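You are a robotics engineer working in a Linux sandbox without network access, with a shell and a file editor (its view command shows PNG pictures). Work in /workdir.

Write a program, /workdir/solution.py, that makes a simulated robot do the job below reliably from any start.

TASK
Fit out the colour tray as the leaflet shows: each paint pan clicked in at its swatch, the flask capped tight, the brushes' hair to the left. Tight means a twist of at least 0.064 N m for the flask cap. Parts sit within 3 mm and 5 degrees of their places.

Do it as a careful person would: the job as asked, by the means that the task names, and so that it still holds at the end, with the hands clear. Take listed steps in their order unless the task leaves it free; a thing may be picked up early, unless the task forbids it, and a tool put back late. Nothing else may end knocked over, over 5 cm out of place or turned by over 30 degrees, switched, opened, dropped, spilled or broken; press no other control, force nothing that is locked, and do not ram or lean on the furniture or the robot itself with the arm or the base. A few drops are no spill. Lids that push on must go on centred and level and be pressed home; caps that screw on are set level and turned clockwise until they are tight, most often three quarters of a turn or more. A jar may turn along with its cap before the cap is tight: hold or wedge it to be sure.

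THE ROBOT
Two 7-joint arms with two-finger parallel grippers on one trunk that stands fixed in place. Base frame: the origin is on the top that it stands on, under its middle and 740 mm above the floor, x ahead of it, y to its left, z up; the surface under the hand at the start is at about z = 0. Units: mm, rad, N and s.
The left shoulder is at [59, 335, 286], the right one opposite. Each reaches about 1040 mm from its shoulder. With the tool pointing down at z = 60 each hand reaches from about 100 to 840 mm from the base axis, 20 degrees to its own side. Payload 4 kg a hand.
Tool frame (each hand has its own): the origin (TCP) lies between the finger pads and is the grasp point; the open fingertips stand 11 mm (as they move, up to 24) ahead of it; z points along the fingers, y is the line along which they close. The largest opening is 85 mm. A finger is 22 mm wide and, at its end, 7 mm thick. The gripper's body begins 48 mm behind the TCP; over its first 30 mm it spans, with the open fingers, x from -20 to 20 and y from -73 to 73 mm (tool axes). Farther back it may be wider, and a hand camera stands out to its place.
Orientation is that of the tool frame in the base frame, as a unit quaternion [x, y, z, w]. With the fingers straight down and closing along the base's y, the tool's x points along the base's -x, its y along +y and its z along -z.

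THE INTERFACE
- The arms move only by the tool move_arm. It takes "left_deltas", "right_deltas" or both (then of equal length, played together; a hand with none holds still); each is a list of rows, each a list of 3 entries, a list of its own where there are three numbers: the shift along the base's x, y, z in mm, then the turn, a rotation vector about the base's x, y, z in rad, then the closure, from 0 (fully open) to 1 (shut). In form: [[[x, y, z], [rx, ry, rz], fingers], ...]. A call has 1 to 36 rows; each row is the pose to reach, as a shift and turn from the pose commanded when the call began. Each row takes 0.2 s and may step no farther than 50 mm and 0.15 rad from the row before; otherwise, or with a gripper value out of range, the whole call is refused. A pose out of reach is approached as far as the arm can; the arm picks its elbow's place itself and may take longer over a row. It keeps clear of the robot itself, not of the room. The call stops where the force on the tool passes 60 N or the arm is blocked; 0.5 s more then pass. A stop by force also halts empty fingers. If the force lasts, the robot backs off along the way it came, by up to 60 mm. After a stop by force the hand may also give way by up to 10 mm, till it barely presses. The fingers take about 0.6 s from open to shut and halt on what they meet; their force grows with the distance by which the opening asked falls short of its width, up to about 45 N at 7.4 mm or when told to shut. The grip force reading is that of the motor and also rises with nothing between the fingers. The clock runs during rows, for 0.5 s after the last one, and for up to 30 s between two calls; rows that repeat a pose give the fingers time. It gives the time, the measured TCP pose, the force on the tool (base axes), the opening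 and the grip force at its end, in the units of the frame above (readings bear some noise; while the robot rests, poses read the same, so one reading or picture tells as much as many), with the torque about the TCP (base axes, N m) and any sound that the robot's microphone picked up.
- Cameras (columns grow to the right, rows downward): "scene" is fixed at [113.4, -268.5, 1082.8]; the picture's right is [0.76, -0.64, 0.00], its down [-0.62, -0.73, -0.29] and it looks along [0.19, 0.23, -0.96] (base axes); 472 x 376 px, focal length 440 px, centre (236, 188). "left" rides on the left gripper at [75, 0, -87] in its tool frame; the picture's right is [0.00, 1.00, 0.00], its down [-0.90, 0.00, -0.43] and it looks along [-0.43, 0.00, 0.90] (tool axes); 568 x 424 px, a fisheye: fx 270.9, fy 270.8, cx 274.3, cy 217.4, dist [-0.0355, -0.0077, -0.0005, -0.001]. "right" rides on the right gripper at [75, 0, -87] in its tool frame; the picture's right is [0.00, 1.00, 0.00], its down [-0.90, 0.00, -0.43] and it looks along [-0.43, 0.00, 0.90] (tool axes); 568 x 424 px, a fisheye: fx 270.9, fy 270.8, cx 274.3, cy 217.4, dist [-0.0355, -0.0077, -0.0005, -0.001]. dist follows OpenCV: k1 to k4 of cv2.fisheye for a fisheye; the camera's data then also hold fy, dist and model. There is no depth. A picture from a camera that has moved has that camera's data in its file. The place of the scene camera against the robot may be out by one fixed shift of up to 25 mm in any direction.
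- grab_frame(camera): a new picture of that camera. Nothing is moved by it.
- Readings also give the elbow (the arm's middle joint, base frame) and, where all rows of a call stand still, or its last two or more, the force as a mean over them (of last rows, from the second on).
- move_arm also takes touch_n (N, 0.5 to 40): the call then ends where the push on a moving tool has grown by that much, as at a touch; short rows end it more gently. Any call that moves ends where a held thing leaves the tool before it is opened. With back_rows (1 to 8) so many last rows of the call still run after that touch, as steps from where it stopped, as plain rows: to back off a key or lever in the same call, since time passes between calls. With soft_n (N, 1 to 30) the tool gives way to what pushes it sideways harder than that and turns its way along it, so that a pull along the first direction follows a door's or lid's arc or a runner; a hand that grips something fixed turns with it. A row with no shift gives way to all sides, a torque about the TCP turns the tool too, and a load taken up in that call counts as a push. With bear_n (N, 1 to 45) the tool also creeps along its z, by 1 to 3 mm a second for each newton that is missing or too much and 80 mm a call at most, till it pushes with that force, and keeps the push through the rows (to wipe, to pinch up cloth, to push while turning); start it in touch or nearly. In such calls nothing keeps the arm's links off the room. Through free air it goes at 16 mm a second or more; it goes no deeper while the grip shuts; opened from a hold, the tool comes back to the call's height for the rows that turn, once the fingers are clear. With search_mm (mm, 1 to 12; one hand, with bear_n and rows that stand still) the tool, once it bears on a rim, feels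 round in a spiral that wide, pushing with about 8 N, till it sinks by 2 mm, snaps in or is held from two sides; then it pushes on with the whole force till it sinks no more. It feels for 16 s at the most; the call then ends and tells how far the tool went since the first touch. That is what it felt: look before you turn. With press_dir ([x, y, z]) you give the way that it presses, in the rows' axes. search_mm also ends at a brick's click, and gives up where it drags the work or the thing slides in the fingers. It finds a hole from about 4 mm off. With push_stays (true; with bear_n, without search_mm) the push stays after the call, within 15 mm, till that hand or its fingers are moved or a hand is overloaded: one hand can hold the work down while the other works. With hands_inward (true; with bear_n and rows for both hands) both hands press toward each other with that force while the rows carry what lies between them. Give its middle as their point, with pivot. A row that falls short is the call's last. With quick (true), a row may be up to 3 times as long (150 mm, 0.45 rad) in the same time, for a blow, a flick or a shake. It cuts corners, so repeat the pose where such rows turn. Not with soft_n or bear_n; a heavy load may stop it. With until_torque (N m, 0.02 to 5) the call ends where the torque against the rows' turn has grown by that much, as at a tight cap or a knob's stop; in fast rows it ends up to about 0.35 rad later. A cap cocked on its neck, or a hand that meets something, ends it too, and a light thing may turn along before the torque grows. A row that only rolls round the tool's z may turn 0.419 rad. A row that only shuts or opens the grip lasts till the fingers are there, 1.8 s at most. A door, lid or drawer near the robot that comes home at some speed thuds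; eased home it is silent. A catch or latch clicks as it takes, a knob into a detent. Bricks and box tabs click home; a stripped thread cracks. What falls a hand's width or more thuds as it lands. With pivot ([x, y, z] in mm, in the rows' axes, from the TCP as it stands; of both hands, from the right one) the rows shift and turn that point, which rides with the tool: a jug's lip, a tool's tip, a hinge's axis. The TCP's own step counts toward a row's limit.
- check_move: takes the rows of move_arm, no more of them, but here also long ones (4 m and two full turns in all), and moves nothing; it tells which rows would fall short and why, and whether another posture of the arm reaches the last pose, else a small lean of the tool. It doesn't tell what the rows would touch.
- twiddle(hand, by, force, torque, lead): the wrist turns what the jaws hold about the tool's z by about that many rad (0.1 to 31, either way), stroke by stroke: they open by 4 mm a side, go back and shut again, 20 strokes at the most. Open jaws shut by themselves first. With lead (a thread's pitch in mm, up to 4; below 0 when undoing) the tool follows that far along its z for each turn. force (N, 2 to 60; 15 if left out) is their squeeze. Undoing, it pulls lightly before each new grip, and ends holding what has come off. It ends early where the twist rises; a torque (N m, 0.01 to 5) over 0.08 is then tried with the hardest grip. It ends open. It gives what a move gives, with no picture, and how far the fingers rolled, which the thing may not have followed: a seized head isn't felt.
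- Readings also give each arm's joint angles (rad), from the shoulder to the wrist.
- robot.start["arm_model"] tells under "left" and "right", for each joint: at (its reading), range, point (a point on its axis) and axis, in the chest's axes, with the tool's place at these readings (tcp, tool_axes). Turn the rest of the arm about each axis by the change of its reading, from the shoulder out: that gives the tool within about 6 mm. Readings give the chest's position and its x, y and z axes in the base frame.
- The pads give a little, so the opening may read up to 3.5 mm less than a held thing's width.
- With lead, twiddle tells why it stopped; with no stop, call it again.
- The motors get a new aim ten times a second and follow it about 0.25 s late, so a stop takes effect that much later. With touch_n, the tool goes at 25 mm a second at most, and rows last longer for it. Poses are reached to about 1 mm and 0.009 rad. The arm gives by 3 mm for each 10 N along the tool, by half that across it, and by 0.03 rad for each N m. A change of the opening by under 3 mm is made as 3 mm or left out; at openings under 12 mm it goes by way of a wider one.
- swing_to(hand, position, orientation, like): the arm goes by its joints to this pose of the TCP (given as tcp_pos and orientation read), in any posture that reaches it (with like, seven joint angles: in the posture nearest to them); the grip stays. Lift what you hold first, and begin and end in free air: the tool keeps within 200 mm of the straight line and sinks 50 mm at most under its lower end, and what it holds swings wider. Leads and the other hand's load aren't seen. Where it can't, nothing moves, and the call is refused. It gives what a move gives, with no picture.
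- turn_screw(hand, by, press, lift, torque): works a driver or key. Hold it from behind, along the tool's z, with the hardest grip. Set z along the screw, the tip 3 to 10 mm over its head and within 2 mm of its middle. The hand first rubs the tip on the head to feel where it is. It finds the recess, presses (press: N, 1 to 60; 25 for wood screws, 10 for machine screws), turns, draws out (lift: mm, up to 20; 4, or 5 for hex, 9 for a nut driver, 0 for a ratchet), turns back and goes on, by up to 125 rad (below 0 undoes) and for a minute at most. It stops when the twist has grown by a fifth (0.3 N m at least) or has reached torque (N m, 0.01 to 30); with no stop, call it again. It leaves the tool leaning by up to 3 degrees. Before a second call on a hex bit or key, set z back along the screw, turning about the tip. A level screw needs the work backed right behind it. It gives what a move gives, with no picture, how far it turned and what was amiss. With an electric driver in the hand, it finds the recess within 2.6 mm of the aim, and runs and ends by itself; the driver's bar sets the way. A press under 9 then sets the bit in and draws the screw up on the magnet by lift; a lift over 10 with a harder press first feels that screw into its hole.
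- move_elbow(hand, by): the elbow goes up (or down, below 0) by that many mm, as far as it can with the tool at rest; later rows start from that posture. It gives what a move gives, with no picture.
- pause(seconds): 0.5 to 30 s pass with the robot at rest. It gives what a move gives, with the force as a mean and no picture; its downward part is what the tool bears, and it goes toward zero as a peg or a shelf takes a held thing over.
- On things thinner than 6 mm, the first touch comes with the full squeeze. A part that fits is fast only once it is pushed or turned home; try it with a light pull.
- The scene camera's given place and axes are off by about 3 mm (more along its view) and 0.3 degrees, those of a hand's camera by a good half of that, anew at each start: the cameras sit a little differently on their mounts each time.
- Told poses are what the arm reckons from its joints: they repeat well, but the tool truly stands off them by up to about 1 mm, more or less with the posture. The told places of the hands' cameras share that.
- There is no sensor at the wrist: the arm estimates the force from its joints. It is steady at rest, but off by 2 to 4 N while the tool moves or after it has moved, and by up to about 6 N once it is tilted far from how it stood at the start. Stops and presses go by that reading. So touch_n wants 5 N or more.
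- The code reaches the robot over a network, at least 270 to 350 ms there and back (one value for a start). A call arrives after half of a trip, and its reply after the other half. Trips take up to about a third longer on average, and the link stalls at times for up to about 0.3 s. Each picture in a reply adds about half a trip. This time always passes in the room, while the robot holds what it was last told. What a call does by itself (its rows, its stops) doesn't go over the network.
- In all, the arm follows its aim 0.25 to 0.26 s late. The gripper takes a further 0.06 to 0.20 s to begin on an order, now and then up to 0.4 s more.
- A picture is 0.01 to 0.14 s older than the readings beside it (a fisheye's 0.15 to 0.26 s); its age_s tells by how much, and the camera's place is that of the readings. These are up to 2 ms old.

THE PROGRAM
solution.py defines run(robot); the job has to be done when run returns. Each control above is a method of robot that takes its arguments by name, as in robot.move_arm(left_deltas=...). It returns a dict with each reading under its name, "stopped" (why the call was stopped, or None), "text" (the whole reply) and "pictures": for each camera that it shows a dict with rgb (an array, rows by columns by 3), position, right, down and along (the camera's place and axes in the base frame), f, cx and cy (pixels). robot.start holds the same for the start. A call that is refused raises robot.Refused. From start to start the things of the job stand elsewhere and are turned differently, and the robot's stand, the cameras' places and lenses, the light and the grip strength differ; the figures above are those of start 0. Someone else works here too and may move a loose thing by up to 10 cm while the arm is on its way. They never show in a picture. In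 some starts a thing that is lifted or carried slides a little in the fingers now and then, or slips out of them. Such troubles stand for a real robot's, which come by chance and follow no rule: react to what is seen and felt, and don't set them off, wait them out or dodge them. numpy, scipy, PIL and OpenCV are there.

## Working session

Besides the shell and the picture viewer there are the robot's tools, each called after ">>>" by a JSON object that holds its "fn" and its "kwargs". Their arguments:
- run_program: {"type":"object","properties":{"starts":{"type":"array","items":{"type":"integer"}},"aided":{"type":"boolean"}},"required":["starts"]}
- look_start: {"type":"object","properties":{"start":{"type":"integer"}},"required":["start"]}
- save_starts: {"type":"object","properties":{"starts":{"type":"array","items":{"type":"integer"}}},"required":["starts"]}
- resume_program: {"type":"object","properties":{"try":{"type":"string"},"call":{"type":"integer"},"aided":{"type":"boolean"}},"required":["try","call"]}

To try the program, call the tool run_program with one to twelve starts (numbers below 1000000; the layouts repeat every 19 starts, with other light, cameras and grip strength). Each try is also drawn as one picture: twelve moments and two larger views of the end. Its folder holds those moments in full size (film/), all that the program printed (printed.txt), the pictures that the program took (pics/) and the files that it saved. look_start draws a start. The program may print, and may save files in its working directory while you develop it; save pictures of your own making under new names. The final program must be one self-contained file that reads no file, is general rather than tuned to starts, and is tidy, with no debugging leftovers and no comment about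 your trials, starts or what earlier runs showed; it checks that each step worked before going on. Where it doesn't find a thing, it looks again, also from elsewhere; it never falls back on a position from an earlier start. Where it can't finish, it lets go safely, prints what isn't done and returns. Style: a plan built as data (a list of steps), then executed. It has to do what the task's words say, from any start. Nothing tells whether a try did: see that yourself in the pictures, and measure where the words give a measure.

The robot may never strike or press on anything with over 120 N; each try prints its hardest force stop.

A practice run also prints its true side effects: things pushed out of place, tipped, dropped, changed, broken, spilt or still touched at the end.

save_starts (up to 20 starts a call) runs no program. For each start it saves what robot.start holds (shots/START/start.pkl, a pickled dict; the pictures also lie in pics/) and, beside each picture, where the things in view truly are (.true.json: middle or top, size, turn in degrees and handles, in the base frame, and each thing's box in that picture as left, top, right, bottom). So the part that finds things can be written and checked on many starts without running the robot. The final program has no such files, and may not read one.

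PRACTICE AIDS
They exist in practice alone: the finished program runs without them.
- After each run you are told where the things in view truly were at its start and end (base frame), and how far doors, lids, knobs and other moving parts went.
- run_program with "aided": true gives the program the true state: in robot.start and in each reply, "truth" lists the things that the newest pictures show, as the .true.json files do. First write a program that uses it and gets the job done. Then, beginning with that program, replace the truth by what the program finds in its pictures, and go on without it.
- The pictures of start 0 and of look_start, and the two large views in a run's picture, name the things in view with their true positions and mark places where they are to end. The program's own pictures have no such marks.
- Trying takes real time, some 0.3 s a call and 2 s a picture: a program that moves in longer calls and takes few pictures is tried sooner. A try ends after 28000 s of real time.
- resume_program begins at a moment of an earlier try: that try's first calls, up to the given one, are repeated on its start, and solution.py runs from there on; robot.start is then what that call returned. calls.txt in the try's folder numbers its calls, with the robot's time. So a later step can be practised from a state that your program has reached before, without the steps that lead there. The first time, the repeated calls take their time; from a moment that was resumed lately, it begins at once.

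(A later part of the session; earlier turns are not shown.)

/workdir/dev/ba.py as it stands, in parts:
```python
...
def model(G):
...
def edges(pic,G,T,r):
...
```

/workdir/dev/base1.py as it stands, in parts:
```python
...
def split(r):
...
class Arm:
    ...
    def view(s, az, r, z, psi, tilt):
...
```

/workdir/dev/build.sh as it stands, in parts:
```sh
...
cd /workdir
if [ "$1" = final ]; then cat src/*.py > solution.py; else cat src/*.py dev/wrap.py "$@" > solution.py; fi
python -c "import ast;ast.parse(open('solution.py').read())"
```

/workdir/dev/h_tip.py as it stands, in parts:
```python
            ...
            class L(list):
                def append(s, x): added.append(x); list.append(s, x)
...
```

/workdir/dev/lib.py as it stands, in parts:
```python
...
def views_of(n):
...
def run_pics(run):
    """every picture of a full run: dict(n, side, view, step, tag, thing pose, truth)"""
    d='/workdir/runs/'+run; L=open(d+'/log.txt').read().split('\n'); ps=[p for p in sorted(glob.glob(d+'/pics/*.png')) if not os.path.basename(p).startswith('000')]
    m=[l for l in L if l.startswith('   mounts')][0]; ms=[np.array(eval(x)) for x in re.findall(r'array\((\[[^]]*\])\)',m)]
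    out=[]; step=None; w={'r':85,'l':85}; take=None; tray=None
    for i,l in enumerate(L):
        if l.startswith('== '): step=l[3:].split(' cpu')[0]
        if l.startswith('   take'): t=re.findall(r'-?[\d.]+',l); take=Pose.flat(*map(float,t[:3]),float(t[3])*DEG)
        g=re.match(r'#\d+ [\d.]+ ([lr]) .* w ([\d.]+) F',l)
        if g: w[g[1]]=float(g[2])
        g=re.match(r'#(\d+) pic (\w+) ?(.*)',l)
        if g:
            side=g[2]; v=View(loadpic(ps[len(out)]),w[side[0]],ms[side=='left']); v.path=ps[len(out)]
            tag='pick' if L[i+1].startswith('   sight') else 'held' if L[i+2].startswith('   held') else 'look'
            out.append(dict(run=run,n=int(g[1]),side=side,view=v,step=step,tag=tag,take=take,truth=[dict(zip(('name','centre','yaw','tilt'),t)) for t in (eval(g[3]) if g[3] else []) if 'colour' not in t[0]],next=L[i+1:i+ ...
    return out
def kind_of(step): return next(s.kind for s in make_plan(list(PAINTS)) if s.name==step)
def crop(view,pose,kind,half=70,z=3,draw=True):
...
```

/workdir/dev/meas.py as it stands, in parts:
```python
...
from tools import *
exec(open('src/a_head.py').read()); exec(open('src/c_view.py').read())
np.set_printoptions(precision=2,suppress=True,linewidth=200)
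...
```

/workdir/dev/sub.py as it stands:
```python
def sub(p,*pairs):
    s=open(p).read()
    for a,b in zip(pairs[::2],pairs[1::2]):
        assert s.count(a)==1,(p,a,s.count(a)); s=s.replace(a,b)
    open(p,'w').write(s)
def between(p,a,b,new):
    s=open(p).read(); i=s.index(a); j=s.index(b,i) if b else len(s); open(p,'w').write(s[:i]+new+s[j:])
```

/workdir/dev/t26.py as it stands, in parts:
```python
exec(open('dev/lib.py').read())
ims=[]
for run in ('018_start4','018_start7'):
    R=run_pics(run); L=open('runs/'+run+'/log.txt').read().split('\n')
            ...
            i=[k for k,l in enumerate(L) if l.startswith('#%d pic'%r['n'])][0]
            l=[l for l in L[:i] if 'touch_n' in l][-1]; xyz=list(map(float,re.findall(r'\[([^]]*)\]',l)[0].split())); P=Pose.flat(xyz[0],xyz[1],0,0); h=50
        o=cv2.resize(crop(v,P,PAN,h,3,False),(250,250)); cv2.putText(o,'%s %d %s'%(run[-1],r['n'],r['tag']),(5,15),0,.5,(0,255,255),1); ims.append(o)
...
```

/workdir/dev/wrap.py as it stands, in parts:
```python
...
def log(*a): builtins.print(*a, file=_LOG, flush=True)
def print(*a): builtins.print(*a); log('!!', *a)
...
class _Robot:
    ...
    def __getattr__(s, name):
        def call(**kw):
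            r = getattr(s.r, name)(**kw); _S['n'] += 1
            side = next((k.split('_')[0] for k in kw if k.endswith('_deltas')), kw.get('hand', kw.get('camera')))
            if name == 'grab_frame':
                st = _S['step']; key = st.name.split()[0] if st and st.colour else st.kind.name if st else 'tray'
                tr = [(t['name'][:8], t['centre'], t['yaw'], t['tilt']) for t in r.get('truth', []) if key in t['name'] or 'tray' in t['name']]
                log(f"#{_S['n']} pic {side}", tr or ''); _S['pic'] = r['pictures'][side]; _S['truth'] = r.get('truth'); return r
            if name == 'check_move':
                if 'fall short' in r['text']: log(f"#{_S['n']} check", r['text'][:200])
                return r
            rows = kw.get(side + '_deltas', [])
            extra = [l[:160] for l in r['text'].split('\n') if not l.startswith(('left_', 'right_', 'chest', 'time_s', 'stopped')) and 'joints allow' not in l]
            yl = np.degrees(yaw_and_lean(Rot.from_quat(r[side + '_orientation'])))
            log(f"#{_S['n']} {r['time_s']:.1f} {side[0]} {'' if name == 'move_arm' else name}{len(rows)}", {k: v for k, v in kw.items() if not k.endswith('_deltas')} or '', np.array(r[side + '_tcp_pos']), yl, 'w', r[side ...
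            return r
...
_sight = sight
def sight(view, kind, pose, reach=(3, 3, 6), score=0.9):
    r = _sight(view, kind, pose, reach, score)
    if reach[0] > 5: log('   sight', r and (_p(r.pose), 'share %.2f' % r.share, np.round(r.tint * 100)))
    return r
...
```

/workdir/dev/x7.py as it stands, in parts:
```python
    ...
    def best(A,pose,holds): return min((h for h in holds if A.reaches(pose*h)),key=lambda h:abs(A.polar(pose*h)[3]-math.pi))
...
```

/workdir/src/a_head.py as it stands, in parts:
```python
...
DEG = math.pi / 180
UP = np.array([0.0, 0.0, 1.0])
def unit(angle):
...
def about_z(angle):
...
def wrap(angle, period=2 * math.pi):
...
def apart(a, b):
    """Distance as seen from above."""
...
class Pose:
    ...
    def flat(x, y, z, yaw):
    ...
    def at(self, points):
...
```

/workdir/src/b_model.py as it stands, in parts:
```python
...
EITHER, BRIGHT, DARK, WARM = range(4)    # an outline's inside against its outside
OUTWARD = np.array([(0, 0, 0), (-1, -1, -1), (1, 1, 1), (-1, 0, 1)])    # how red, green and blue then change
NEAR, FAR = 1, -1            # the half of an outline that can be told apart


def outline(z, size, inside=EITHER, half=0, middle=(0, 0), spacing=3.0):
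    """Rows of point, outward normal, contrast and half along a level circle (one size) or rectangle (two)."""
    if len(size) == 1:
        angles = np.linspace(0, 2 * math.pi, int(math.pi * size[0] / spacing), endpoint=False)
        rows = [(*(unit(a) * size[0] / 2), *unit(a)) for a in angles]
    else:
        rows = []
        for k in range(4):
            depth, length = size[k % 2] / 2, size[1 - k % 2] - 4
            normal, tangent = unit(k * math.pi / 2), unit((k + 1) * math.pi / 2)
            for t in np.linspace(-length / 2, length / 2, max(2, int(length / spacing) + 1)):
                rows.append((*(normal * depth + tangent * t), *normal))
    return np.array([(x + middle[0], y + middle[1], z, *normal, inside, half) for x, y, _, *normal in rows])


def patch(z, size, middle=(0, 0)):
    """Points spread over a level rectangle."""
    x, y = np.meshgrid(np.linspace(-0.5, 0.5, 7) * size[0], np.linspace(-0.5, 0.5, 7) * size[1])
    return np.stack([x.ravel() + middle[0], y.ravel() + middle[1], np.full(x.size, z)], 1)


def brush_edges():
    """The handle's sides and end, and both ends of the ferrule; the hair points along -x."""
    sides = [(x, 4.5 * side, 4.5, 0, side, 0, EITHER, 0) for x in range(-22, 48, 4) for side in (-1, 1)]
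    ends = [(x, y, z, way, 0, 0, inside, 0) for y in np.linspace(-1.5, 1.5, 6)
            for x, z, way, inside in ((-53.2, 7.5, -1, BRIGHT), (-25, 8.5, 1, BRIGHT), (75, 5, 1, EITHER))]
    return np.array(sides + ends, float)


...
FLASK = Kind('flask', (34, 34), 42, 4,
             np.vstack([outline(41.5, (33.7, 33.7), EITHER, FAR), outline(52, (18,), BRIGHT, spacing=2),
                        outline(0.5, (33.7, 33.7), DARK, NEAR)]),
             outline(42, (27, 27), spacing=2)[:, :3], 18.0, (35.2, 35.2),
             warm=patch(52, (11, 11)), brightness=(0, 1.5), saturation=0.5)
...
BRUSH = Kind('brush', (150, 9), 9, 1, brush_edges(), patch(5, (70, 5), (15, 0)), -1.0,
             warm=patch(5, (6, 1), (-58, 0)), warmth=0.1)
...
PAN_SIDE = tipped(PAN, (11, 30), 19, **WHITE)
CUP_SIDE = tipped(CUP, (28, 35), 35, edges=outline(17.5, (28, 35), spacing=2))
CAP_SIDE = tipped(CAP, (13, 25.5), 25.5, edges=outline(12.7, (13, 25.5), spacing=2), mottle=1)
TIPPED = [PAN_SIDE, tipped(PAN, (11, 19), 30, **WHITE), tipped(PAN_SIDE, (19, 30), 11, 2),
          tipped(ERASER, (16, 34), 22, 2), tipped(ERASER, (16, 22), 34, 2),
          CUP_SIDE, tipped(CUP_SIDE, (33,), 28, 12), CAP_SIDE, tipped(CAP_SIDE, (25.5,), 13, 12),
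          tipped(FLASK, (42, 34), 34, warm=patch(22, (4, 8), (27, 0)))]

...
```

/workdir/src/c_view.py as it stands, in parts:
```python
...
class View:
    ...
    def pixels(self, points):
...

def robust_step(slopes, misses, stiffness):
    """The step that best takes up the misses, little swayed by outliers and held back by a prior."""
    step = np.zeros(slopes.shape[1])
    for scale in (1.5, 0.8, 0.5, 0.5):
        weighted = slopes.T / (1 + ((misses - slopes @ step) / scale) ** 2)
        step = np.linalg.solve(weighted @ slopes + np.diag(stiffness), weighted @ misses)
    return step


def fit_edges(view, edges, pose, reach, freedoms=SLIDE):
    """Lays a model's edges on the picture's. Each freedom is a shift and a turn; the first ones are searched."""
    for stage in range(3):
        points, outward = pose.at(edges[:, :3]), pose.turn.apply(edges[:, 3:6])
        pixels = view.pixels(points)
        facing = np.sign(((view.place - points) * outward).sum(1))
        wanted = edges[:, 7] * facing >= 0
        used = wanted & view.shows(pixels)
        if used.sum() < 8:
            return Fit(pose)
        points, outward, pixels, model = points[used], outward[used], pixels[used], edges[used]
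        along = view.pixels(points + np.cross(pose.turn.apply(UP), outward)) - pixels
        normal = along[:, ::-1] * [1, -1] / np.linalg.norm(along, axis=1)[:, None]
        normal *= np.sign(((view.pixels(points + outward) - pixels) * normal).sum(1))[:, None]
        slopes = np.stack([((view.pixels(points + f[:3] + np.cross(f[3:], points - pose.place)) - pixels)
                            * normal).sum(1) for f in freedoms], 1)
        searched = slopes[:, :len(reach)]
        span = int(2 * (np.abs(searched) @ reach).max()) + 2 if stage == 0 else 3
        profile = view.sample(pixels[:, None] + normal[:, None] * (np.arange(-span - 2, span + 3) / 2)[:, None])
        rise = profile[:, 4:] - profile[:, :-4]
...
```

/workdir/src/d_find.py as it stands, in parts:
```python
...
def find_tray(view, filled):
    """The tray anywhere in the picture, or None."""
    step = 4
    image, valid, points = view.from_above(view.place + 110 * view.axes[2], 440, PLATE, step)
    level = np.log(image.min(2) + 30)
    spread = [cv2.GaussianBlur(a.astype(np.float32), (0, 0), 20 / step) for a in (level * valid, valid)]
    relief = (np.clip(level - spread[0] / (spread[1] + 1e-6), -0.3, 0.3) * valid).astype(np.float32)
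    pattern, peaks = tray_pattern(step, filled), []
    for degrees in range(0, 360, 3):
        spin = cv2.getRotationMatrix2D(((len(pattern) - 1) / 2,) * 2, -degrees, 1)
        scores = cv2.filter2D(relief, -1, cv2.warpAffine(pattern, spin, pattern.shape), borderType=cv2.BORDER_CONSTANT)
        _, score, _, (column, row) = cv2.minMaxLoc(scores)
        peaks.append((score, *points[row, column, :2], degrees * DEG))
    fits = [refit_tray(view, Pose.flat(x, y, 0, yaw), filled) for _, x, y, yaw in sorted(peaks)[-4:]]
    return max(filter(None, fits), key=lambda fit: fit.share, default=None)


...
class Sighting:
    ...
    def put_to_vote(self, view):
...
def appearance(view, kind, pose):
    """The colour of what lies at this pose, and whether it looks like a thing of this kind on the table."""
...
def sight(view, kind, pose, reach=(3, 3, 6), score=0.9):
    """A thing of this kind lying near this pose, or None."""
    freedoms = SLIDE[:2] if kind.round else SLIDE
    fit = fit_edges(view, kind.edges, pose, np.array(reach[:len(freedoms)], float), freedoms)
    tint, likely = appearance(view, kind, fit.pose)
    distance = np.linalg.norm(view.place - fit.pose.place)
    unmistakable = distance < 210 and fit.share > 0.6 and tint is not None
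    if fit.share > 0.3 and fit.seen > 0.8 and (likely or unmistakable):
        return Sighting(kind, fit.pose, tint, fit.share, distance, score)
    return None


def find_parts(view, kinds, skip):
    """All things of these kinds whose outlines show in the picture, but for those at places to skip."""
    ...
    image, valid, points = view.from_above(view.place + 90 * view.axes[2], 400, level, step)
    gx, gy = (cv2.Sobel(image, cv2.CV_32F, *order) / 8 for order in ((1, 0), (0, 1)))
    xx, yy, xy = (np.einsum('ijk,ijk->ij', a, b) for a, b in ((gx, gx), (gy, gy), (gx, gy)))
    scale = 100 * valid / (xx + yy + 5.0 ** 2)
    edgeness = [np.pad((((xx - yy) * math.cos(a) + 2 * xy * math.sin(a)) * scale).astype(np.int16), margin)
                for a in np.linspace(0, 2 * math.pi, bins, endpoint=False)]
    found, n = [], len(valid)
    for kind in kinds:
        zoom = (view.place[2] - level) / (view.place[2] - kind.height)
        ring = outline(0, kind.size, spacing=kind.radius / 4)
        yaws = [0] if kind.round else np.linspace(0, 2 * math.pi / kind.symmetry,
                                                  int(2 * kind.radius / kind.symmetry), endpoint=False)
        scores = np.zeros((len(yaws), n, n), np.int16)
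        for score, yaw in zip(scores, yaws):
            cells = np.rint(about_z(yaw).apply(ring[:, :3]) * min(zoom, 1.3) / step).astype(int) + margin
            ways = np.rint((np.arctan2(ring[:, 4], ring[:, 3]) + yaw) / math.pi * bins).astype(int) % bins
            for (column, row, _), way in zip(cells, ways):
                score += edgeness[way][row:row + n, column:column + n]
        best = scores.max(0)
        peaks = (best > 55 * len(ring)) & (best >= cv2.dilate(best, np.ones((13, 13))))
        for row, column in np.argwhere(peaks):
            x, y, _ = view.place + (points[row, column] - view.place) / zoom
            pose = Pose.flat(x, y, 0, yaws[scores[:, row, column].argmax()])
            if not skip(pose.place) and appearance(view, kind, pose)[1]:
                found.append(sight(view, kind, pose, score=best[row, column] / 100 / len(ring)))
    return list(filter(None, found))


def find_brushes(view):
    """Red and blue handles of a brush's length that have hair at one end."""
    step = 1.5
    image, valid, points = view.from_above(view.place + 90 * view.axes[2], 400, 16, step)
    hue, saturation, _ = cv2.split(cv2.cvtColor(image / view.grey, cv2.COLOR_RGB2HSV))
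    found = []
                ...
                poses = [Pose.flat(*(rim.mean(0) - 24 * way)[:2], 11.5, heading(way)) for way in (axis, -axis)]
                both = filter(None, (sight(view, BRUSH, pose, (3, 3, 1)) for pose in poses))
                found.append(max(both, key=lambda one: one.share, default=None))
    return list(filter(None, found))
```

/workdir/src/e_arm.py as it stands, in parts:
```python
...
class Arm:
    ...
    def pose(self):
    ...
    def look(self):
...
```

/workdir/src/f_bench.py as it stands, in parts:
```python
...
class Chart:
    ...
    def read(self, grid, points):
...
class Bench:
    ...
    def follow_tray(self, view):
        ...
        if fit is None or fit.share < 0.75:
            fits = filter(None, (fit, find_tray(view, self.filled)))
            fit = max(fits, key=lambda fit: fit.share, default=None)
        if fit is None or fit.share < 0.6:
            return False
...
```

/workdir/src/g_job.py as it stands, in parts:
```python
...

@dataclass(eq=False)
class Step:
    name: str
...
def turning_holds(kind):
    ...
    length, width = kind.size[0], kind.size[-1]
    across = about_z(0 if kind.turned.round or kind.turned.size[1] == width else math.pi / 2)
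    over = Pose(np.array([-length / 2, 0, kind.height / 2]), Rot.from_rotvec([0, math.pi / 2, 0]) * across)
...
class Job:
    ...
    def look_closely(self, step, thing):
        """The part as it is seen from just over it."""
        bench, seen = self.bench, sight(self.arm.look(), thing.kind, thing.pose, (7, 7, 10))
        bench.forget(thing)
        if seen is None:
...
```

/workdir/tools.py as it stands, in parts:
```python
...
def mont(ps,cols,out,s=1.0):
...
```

View /workdir/v/b.png

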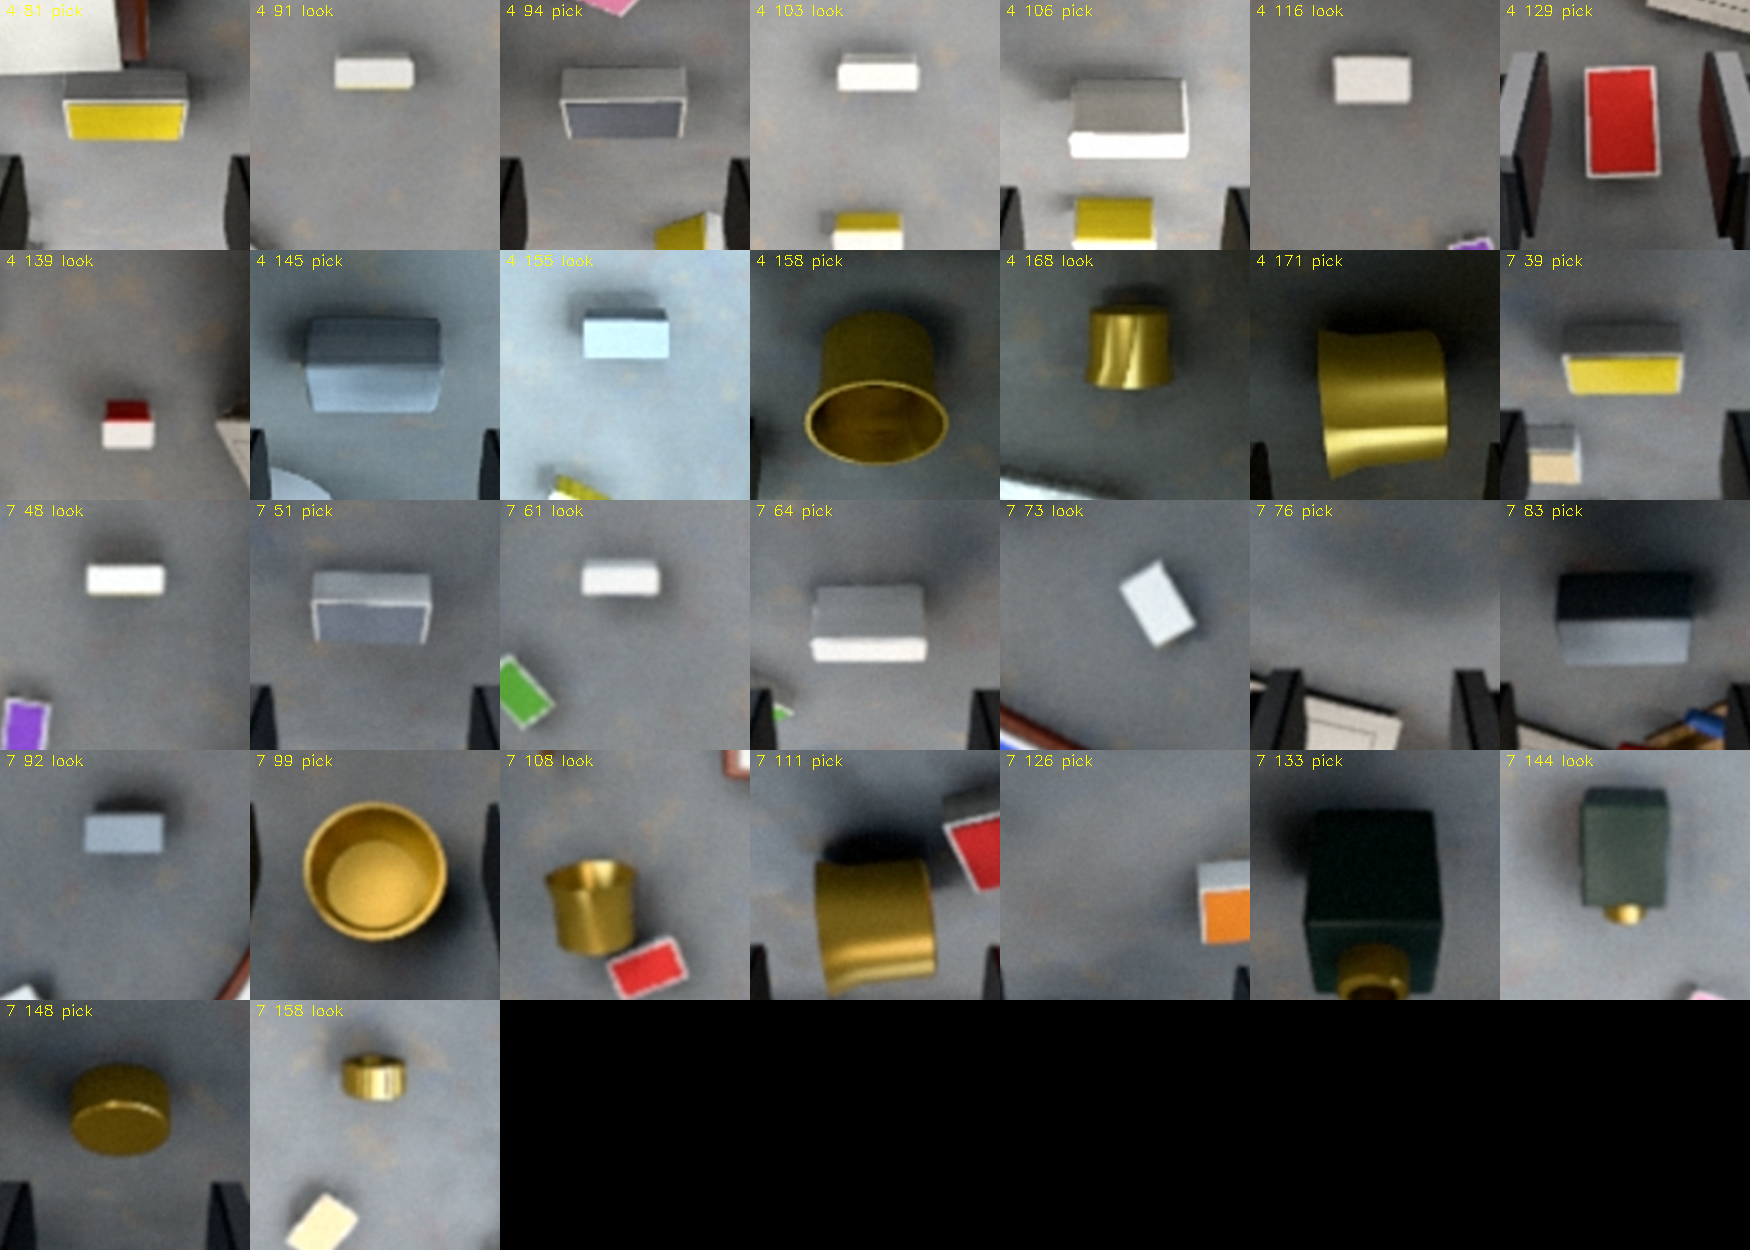

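```bash
cd /workdir; python - <<'EOF'
exec(open('dev/sub.py').read())
sub('src/g_job.py',"about_z(0 if kind.turned.round or kind.turned.size[1] == width else math.pi / 2)","about_z(math.pi / 2 if abs(kind.turned.size[-1] - width) > 5 else 0)")
EOF
cat > dev/t27.py <<'EOF'
exec(open('dev/lib.py').read())
cv2.setNumThreads(1)
for run in ('018_start4','018_start7'):
    R=run_pics(run); L=open('runs/'+run+'/log.txt').read().split('\n'); tray=views_of(int(run[9:]))[1]; B=Bench(); B.tray=tray
    for r in R:
        if r['step'] in (None,'pics'): continue
        v=r['view']; K=kind_of(r['step'])
        if r['tag']=='pick':
            if K is FLASK: f=fit_edges(v,K.edges,r['take'],np.array([7,7,10.])); print('flask',f.share,f.seen)
            continue
        i=[k for k,l in enumerate(L) if l.startswith('#%d pic'%r['n'])][0]
        l=[l for l in L[:i] if 'touch_n' in l][-1]; xyz=np.array(list(map(float,re.findall(r'\[([^]]*)\]',l)[0].split())))
        t=time.process_time(); S=find_parts(v,[K]+[k for k in TIPPED if k.upright is K],B.off_limits); t=time.process_time()-t
        for o in S: o.put_to_vote(v)
        f=lambda o:'%s h%d (%d,%d) %d s%.2f/%.2f'%(o.kind.size,o.kind.height,*o.pose.place[:2],o.pose.yaw/DEG,o.score,o.share)
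        near=sorted([o for o in S if apart(o.pose.place,xyz)<35],key=lambda o:-o.quality); far=sorted([o for o in S if apart(o.pose.place,xyz)>=35 and o.kind.turned],key=lambda o:-o.quality)
        print(run[-1],r['n'],r['step'],'%.1fs'%t,[(t['centre'],t['yaw']) for t in r['truth'] if apart(t['centre'],xyz)<40],'NEAR','; '.join(map(f,near[:3])),'| FAR',len(far),'; '.join(map(f,far[:2])))
EOF
timeout 550 python dev/t27.py
```

```text
4 91 yellow pan 0.5s [([219.0, 80.0, 10.0], 60.0)] NEAR (11, 30) h19 (219,77) 59 s0.94/1.00; (11, 19) h30 (222,72) -120 s0.69/0.83; (19, 30) h11 (219,76) 62 s0.59/0.50 | FAR 0 
4 103 grey pan 0.5s [] NEAR (11, 30) h19 (261,140) 59 s0.91/1.00; (11, 19) h30 (267,139) -120 s0.67/0.83 | FAR 4 (11, 30) h19 (220,79) 58 s0.91/1.00; (11, 19) h30 (228,81) -120 s0.66/0.83
4 116 grey pan 0.5s [] NEAR (19, 30) h11 (541,261) 29 s0.89/1.00; (19, 30) h11 (541,261) 29 s0.89/0.54 | FAR 6 (11, 30) h19 (549,417) 0 s0.64/0.72; (11, 30) h19 (549,445) 0 s0.61/0.69
4 139 red pan 0.4s [([520.0, 100.0, 15.0], -30.0)] NEAR (11, 19) h30 (521,100) -120 s0.90/1.00; (11, 30) h19 (515,100) 58 s0.66/0.72 | FAR 2 (19, 30) h11 (542,260) 29 s0.91/0.98; (11, 19) h30 (562,10) -5 s0.55/0.73
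4 155 eraser 0.3s [([240.0, 160.0, 11.0], 90.0)] NEAR (16, 34) h22 (240,159) 89 s0.79/1.00 | FAR 2 (16, 22) h34 (515,255) 27 s0.65/0.79; (16, 34) h22 (527,259) 29 s0.58/0.59
4 168 back cup 0.2s [([542.0, -460.0, 17.0], 86.0)] NEAR (28, 35) h35 (540,-462) 91 s0.59/0.48 | FAR 2 (33,) h28 (489,-262) 0 s0.91/0.80; (33,) h28 (499,-281) 0 s0.66/0.41
7 48 yellow pan 0.3s [([540.0, 320.0, 10.0], 90.0)] NEAR (11, 30) h19 (540,321) -90 s0.82/1.00; (11, 19) h30 (535,324) 87 s0.67/0.83; (11, 19) h30 (545,324) 87 s0.67/0.83 | FAR 1 (11, 30) h19 (555,424) 91 s0.65/0.58
7 61 grey pan 0.5s [] NEAR (11, 30) h19 (421,139) -88 s0.80/1.00; (11, 19) h30 (426,136) 87 s0.66/0.79 | FAR 1 (11, 30) h19 (555,143) 0 s0.60/0.47
7 73 grey pan 0.5s [] NEAR (19, 30) h11 (200,-199) 60 s0.89/1.00; (19, 30) h11 (200,-200) 60 s0.89/0.54; (11, 19) h30 (197,-205) -120 s0.56/0.50 | FAR 1 (19, 30) h11 (474,-131) 42 s0.89/0.50
7 92 eraser 0.3s [([99.0, -200.0, 11.0], 31.0)] NEAR (16, 34) h22 (100,-199) 30 s0.92/0.85; (16, 22) h34 (97,-196) 28 s0.61/0.79 | FAR 0 
7 108 back cup 0.3s [([452.0, 120.0, 17.0], 179.0)] NEAR (28, 35) h35 (454,119) 9 s0.62/0.50; (37.5,) h28 (450,117) 0 s0.56/0.35 | FAR 4 (33,) h28 (361,298) 0 s0.78/0.49; (33,) h28 (439,269) 0 s0.56/0.49
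flask 0.47058823529411764 1.0
7 144 flask 0.4s [([258.0, 216.0, 17.0], -31.0)] NEAR  | FAR 0 
7 158 flask cap 0.3s [] NEAR (25.5,) h13 (358,241) 0 s0.76/0.42; (13, 25.5) h25 (359,237) 90 s0.60/0.66 | FAR 13 (25.5,) h13 (297,318) 0 s0.98/1.00; (25.5,) h13 (358,318) 0 s0.97/1.00
```

```bash
cd /workdir; python - <<'EOF'
exec(open('dev/sub.py').read())
p='src/b_model.py'
between(p,'def outline','def patch','''def edge(point, outward, along, inside=EITHER, half=0):
    return (*point, *outward, inside, half, *along)


def outline(z, size, inside=EITHER, half=0, middle=(0, 0), spacing=3.0):
    """Edges along a level circle (one size) or rectangle (two)."""
    if len(size) == 1:
        angles = np.linspace(0, 2 * math.pi, int(math.pi * size[0] / spacing), endpoint=False)
        places = [(angle, size[0] / 2, 0) for angle in angles]
    else:
        places = [(k * math.pi / 2, size[k % 2] / 2, t) for k, length in enumerate(np.tile(size[::-1], 2) - 4)
                  for t in np.linspace(-length / 2, length / 2, max(2, int(length / spacing) + 1))]
    return np.array([edge((*middle, z) + depth * unit(angle) + t * unit(angle + math.pi / 2),
                          unit(angle), unit(angle + math.pi / 2), inside, half) for angle, depth, t in places])


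def barrel(length, foot, mouth):
    """Edges of a round part on its side: its flanks, and the upper halves of its ends, which have these radii."""
    flanks = [edge((x, side * (foot + 0.3), foot + 0.3), (0, side, 0), (1, 0, 0))
              for x in np.linspace(1 - length / 2, length / 2 - 1 - 2 * (mouth - foot), 12) for side in (-1, 1)]
    ends = [edge((x, r * math.cos(a), r + r * math.sin(a)), (np.sign(x), 0, 0), (0, -math.sin(a), math.cos(a)))
            for x, r in ((-length / 2, foot), (length / 2, mouth)) for a in np.linspace(0.3, math.pi - 0.3, 12)]
    return np.array(flanks + ends)


''')
between(p,'    sides = [(x, 4.5','@dataclass(eq=False)\nclass Kind','''    sides = [edge((x, 4.5 * side, 4.5), (0, side, 0), (1, 0, 0)) for x in range(-22, 48, 4) for side in (-1, 1)]
    ends = [edge((x, y, z), (way, 0, 0), (0, 1, 0), inside) for y in np.linspace(-1.5, 1.5, 6)
            for x, z, way, inside in ((-53.2, 7.5, -1, BRIGHT), (-25, 8.5, 1, BRIGHT), (75, 5, 1, EITHER))]
    return np.array(sides + ends, float)


''')
sub(p,"edges=outline(17.5, (28, 35), spacing=2))","edges=barrel(28, 16, 18.6))","edges=outline(12.7, (13, 25.5), spacing=2), mottle=1)","edges=barrel(13, 12.6, 12.6), mottle=1)",
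"warm=patch(22, (4, 8), (27, 0))","warm=patch(25, (3, 8), (28, 0))")
sub('src/c_view.py',"view.pixels(points + np.cross(pose.turn.apply(UP), outward)) - pixels","view.pixels(points + pose.turn.apply(model[:, 8:])) - pixels")
p='src/d_find.py'
sub(p,"def sight(view, kind, pose, reach=(3, 3, 6), score=0.9):\n    \"\"\"A thing of this kind lying near this pose, or None.\"\"\"",
"def sight(view, kind, pose, reach=(3, 3, 6), score=0.9, proof=0.6):\n    \"\"\"A thing of this kind lying near this pose, or None. From near, that share of its edges is proof enough.\"\"\"",
"fit.share > 0.6 and tint","fit.share > proof and tint",
"(view.place[2] - kind.height)","(view.place[2] - kind.edges[0, 2])",
'''        yaws = [0] if kind.round else np.linspace(0, 2 * math.pi / kind.symmetry,
                                                  int(2 * kind.radius / kind.symmetry), endpoint=False)
''','''        symmetry = max(2, kind.symmetry)
        yaws = [0] if kind.round else np.linspace(0, 2 * math.pi / symmetry, int(2 * kind.radius / symmetry), False)
''',
'''            pose = Pose.flat(x, y, 0, yaws[scores[:, row, column].argmax()])
            if not skip(pose.place) and appearance(view, kind, pose)[1]:
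                found.append(sight(view, kind, pose, score=best[row, column] / 100 / len(ring)))
''','''            if not skip((x, y, 0)):
                yaw = yaws[scores[:, row, column].argmax()]
                poses = [Pose.flat(x, y, 0, yaw + flip * math.pi) for flip in range(symmetry // kind.symmetry)]
                found.append(clearest(sight(view, kind, pose, score=best[row, column] / 100 / len(ring))
                                      for pose in poses if appearance(view, kind, pose)[1]))
''',
'''                both = filter(None, (sight(view, BRUSH, pose, (3, 3, 1)) for pose in poses))
                found.append(max(both, key=lambda one: one.share, default=None))
''','''                found.append(clearest(sight(view, BRUSH, pose, (3, 3, 1)) for pose in poses))
''',
"    return max(filter(None, fits), key=lambda fit: fit.share, default=None)","    return clearest(fits)")
sub('src/c_view.py','def robust_step','''def clearest(fits):
    return max(filter(None, fits), key=lambda fit: fit.share, default=None)


def robust_step''')
sub('src/f_bench.py','''            fits = filter(None, (fit, find_tray(view, self.filled)))
            fit = max(fits, key=lambda fit: fit.share, default=None)
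''','''            fit = clearest((fit, find_tray(view, self.filled)))
''')
p='src/g_job.py'
sub(p,"        bench, seen = self.bench, sight(self.arm.look(), thing.kind, thing.pose, (7, 7, 10))\n",
"        bench, proof = self.bench, 0.6 if thing.doubtful else 0.4\n        seen = sight(self.arm.look(), thing.kind, thing.pose, (7, 7, 10), proof=proof)\n")
sub('dev/wrap.py',"def sight(view, kind, pose, reach=(3, 3, 6), score=0.9):\n    r = _sight(view, kind, pose, reach, score)","def sight(view, kind, pose, reach=(3, 3, 6), score=0.9, proof=0.6):\n    r = _sight(view, kind, pose, reach, score, proof)",
"extra or '')","extra or '', 'q', np.degrees(r[side + '_joint angles']).astype(int))")
EOF
sed -i 's/^        if r\[.tag.\]==.pick.:/        if K in (PAN,ERASER): continue\n&/' dev/t27.py; timeout 550 python dev/t27.py
```

```text
4 168 back cup 0.2s [([542.0, -460.0, 17.0], 86.0)] NEAR (28, 35) h35 (538,-459) -99 s0.62/0.52 | FAR 2 (33,) h28 (489,-262) 0 s0.91/0.80; (33,) h28 (499,-280) 0 s0.66/0.43
7 108 back cup 0.3s [([452.0, 120.0, 17.0], 179.0)] NEAR (37.5,) h28 (448,119) 0 s0.55/0.39 | FAR 3 (33,) h28 (362,298) 0 s0.78/0.45; (28, 35) h35 (492,24) 94 s0.56/0.73
flask 0.47058823529411764 1.0
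7 144 flask 0.3s [([258.0, 216.0, 17.0], -31.0)] NEAR (42, 34) h34 (260,222) -120 s0.57/0.72 | FAR 0 
7 158 flask cap 0.4s [] NEAR (13, 25.5) h25 (359,240) 89 s0.71/0.75; (25.5,) h13 (358,241) 0 s0.76/0.40 | FAR 12 (25.5,) h13 (297,318) 0 s0.98/1.00; (25.5,) h13 (358,318) 0 s0.97/1.00
```

```bash
cd /workdir; cat > dev/t28.py <<'EOF'
exec(open('dev/lib.py').read())
R={(run[-1],r['n']):r for run in ('018_start4','018_start7') for r in run_pics(run)}; FS=TIPPED[-1]; ims=[]
for key,K,P in ((('4',168),CUP_SIDE,(542,-460,-94)),(('4',171),CUP_SIDE,(540,-461,180)),(('7',108),CUP_SIDE,(452,120,0)),(('7',111),CUP_SIDE,(452,120,90)),(('7',144),FS,(259,220,-120)),(('7',158),CAP_SIDE,(359,240,90)),(('7',133),FLASK,(303,-232,5))):
    v=R[key]['view']
    for flip in (0,180)[:1+(K is CUP_SIDE)]:
        f=fit_edges(v,K.edges,Pose.flat(P[0],P[1],0,(P[2]+flip)*DEG),np.array([4,4,12.])); o=crop(v,f.pose,K,35 if R[key]['tag']=='look' else 70,8 if R[key]['tag']=='look' else 4); o=cv2.resize(o,(300,300))
        cv2.putText(o,'%d %.0f,%.0f %.0f sh%.2f'%(key[1],*f.pose.place[:2],f.pose.yaw/DEG,f.share),(5,15),0,.5,(0,255,255),1); ims.append(o)
mont(ims,6,'v/b.png')
EOF
timeout 500 python dev/t28.py
```

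```text
(no output)
```

View /workdir/v/b.png

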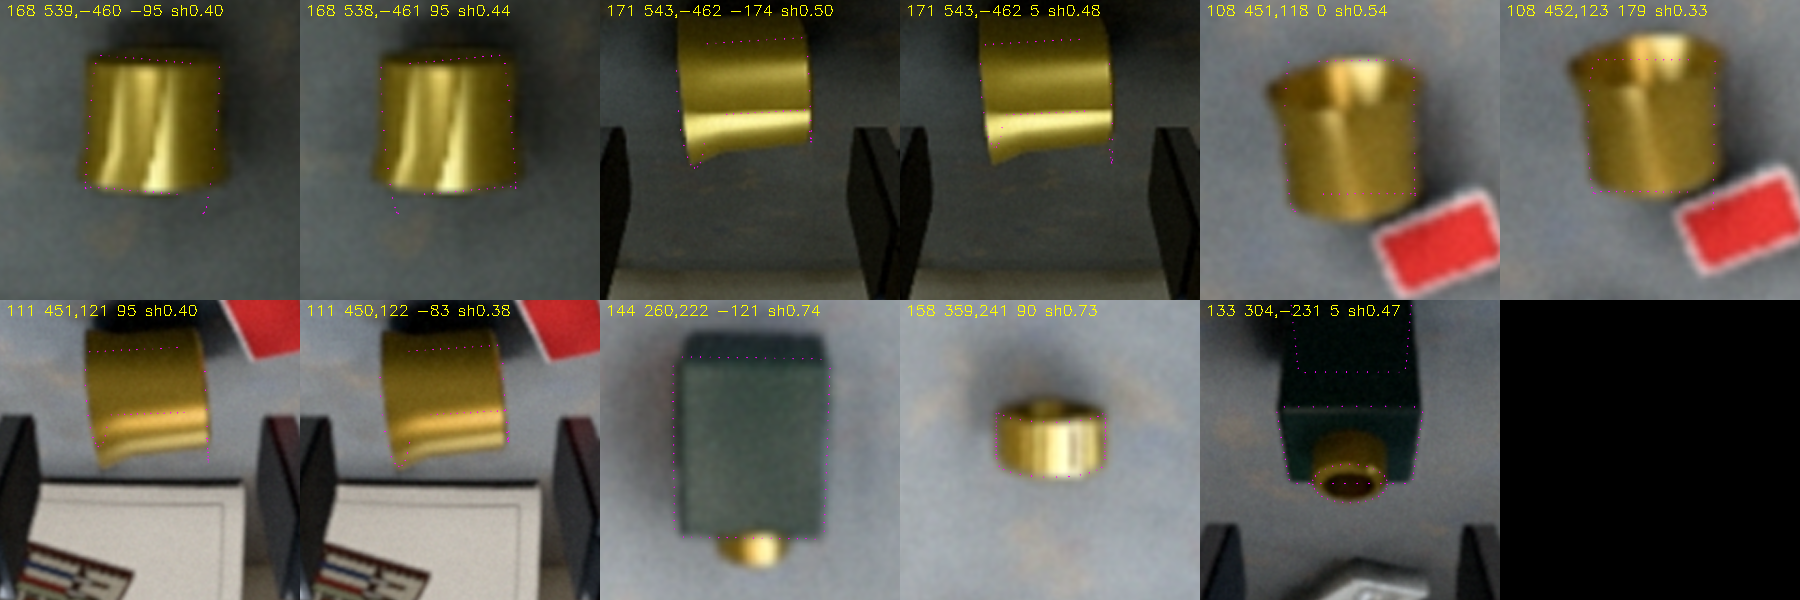

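```bash
cd /workdir; python - <<'EOF'
exec(open('dev/sub.py').read())
p='src/b_model.py'
sub(p,"NEAR, FAR = 1, -1            # the half of an outline that can be told apart","NEAR, FAR = 1, -1            # an edge counts only where both of its faces are turned to the camera, or just one")
between(p,'def edge(','def patch','''def edge(point, outward, inside=EITHER, half=0, other=UP):
    """A point of an edge between two faces, with their normals."""
    return (*point, *outward, inside, half, *other)


def outline(z, size, inside=EITHER, half=0, middle=(0, 0), spacing=3.0):
    """Edges along a level circle (one size) or rectangle (two)."""
    if len(size) == 1:
        angles = np.linspace(0, 2 * math.pi, int(math.pi * size[0] / spacing), endpoint=False)
        places = [(angle, size[0] / 2, 0) for angle in angles]
    else:
        places = [(k * math.pi / 2, size[k % 2] / 2, t) for k, length in enumerate(np.tile(size[::-1], 2) - 4)
                  for t in np.linspace(-length / 2, length / 2, max(2, int(length / spacing) + 1))]
    return np.array([edge((*middle, z) + depth * unit(angle) + t * unit(angle + math.pi / 2), unit(angle), inside, half)
                     for angle, depth, t in places])


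def barrel(stations):
    """The silhouette of a brass part that lies on its side, from rows of place along x, radius and axis height."""
    def radial(angle):
        return np.roll(unit(angle), 1)

    rows = []
    for angle in np.radians(range(0, 360, 15)):
        for k, (x, radius, height) in enumerate(stations):
            point = (x, 0, height) + radius * radial(angle)
            if k in (0, len(stations) - 1):
                rows.append(edge(point, (np.sign(x), 0, 0), WARM, FAR, radial(angle)))
            else:
                rows.append(edge(point, radial(angle - 7.5 * DEG), WARM, FAR, radial(angle + 7.5 * DEG)))
    return np.array(rows)


''')
sub(p,"(0, side, 0), (1, 0, 0)) for x","(0, side, 0)) for x","(way, 0, 0), (0, 1, 0), inside)","(way, 0, 0), inside)",
"edges=barrel(28, 16, 18.6))","edges=barrel([(x, 16 + max(0, x - 7) / 2.7, 17.3 + x / 11) for x in np.linspace(-14, 14, 13)]))",
"edges=barrel(13, 12.6, 12.6), mottle=1)","edges=barrel([(x, 12.7, 12.7) for x in np.linspace(-6.5, 6.5, 8)]), mottle=1)")
sub('src/c_view.py','''        points, outward = pose.at(edges[:, :3]), pose.turn.apply(edges[:, 3:6])
''','''        points, outward, other = pose.at(edges[:, :3]), pose.turn.apply(edges[:, 3:6]), pose.turn.apply(edges[:, 8:])
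''','''        facing = np.sign(((view.place - points) * outward).sum(1))
        wanted = edges[:, 7] * facing >= 0
''','''        wanted = edges[:, 7] * ((view.place - points) * outward).sum(1) * ((view.place - points) * other).sum(1) >= 0
''',"view.pixels(points + pose.turn.apply(model[:, 8:])) - pixels","view.pixels(points + np.cross(other[used], outward)) - pixels")
EOF
timeout 500 python dev/t28.py
```

```text
(no output)
```

View /workdir/v/b.png

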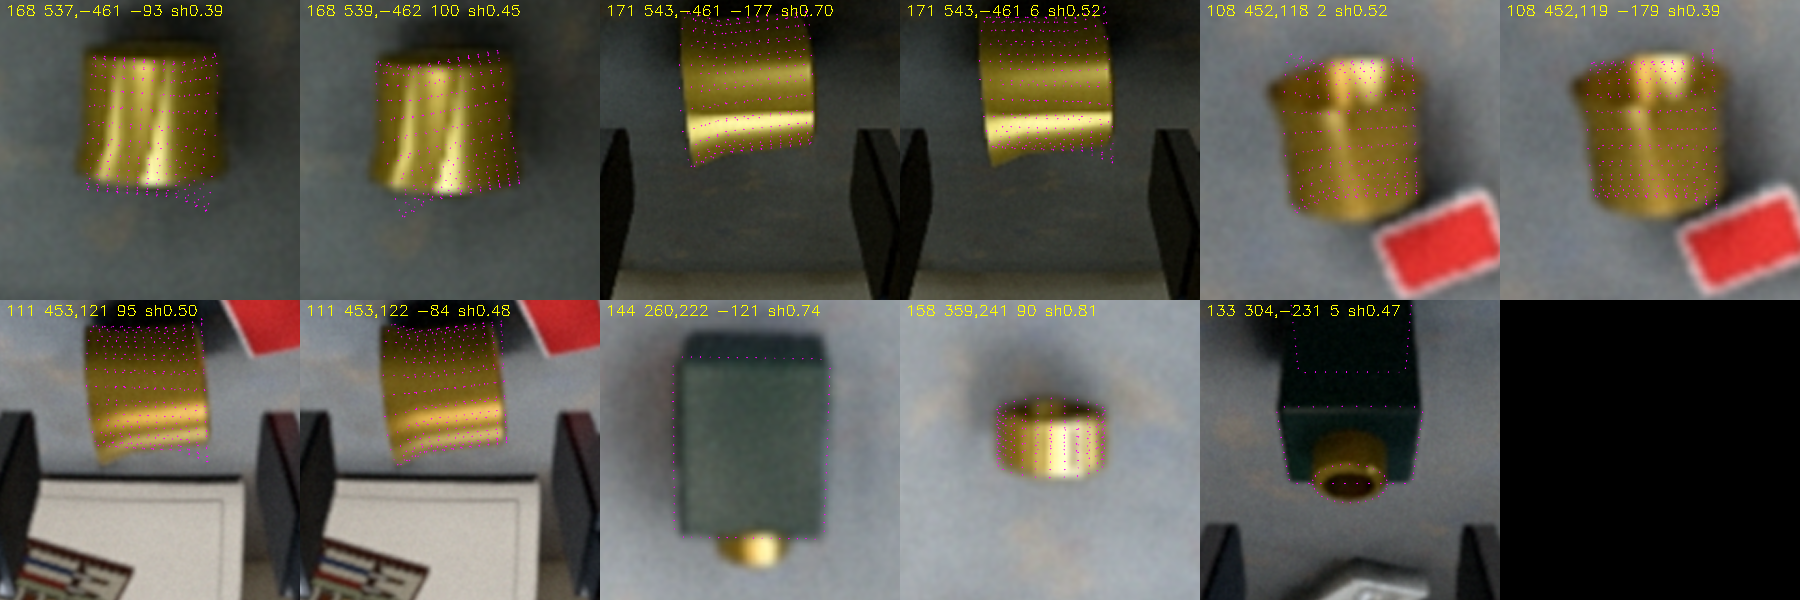

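```bash
cd /workdir; cat > dev/t28.py <<'EOF'
exec(open('dev/lib.py').read())
R={(run[-1],r['n']):r for run in ('018_start4','018_start7') for r in run_pics(run)}; ims=[]
for key,K,P in ((('4',168),CUP_SIDE,(540,-460,-94)),(('4',171),CUP_SIDE,(540,-461,180)),(('7',108),CUP_SIDE,(452,120,0)),(('7',111),CUP_SIDE,(452,120,-90))):
    v=R[key]['view']; f=fit_edges(v,K.edges,Pose.flat(P[0],P[1],0,P[2]*DEG),np.array([4,4,12.])); half=30 if R[key]['tag']=='look' else 60; z=480//(2*half)
    c=v.pixels(f.pose.at([0,0,17])); im=v.picture['rgb'][:,:,::-1]; M=np.array([[z,0,z*(half-c[0])],[0,z,z*(half-c[1])]],float); o=cv2.warpAffine(np.ascontiguousarray(im),M,(480,480),flags=cv2.INTER_CUBIC)
    e=K.edges; pts=f.pose.at(e[:,:3]); w=e[:,7]*((v.place-pts)*f.pose.turn.apply(e[:,3:6])).sum(1)*((v.place-pts)*f.pose.turn.apply(e[:,8:])).sum(1)>=0
    for p in v.pixels(pts[w]): cv2.circle(o,tuple(np.rint((p-c+half)*z).astype(int)),2,(255,0,255),-1)
    for p in f.matches[1]: cv2.circle(o,tuple(np.rint((p-c+half)*z).astype(int)),3,(0,255,0),1)
    cv2.putText(o,'%d %.0f,%.0f %.0f sh%.2f'%(key[1],*f.pose.place[:2],f.pose.yaw/DEG,f.share),(5,15),0,.5,(0,255,255),1); ims.append(o)
mont(ims,4,'v/b.png',0.85)
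EOF
timeout 500 python dev/t28.py
```

```text
(no output)
```

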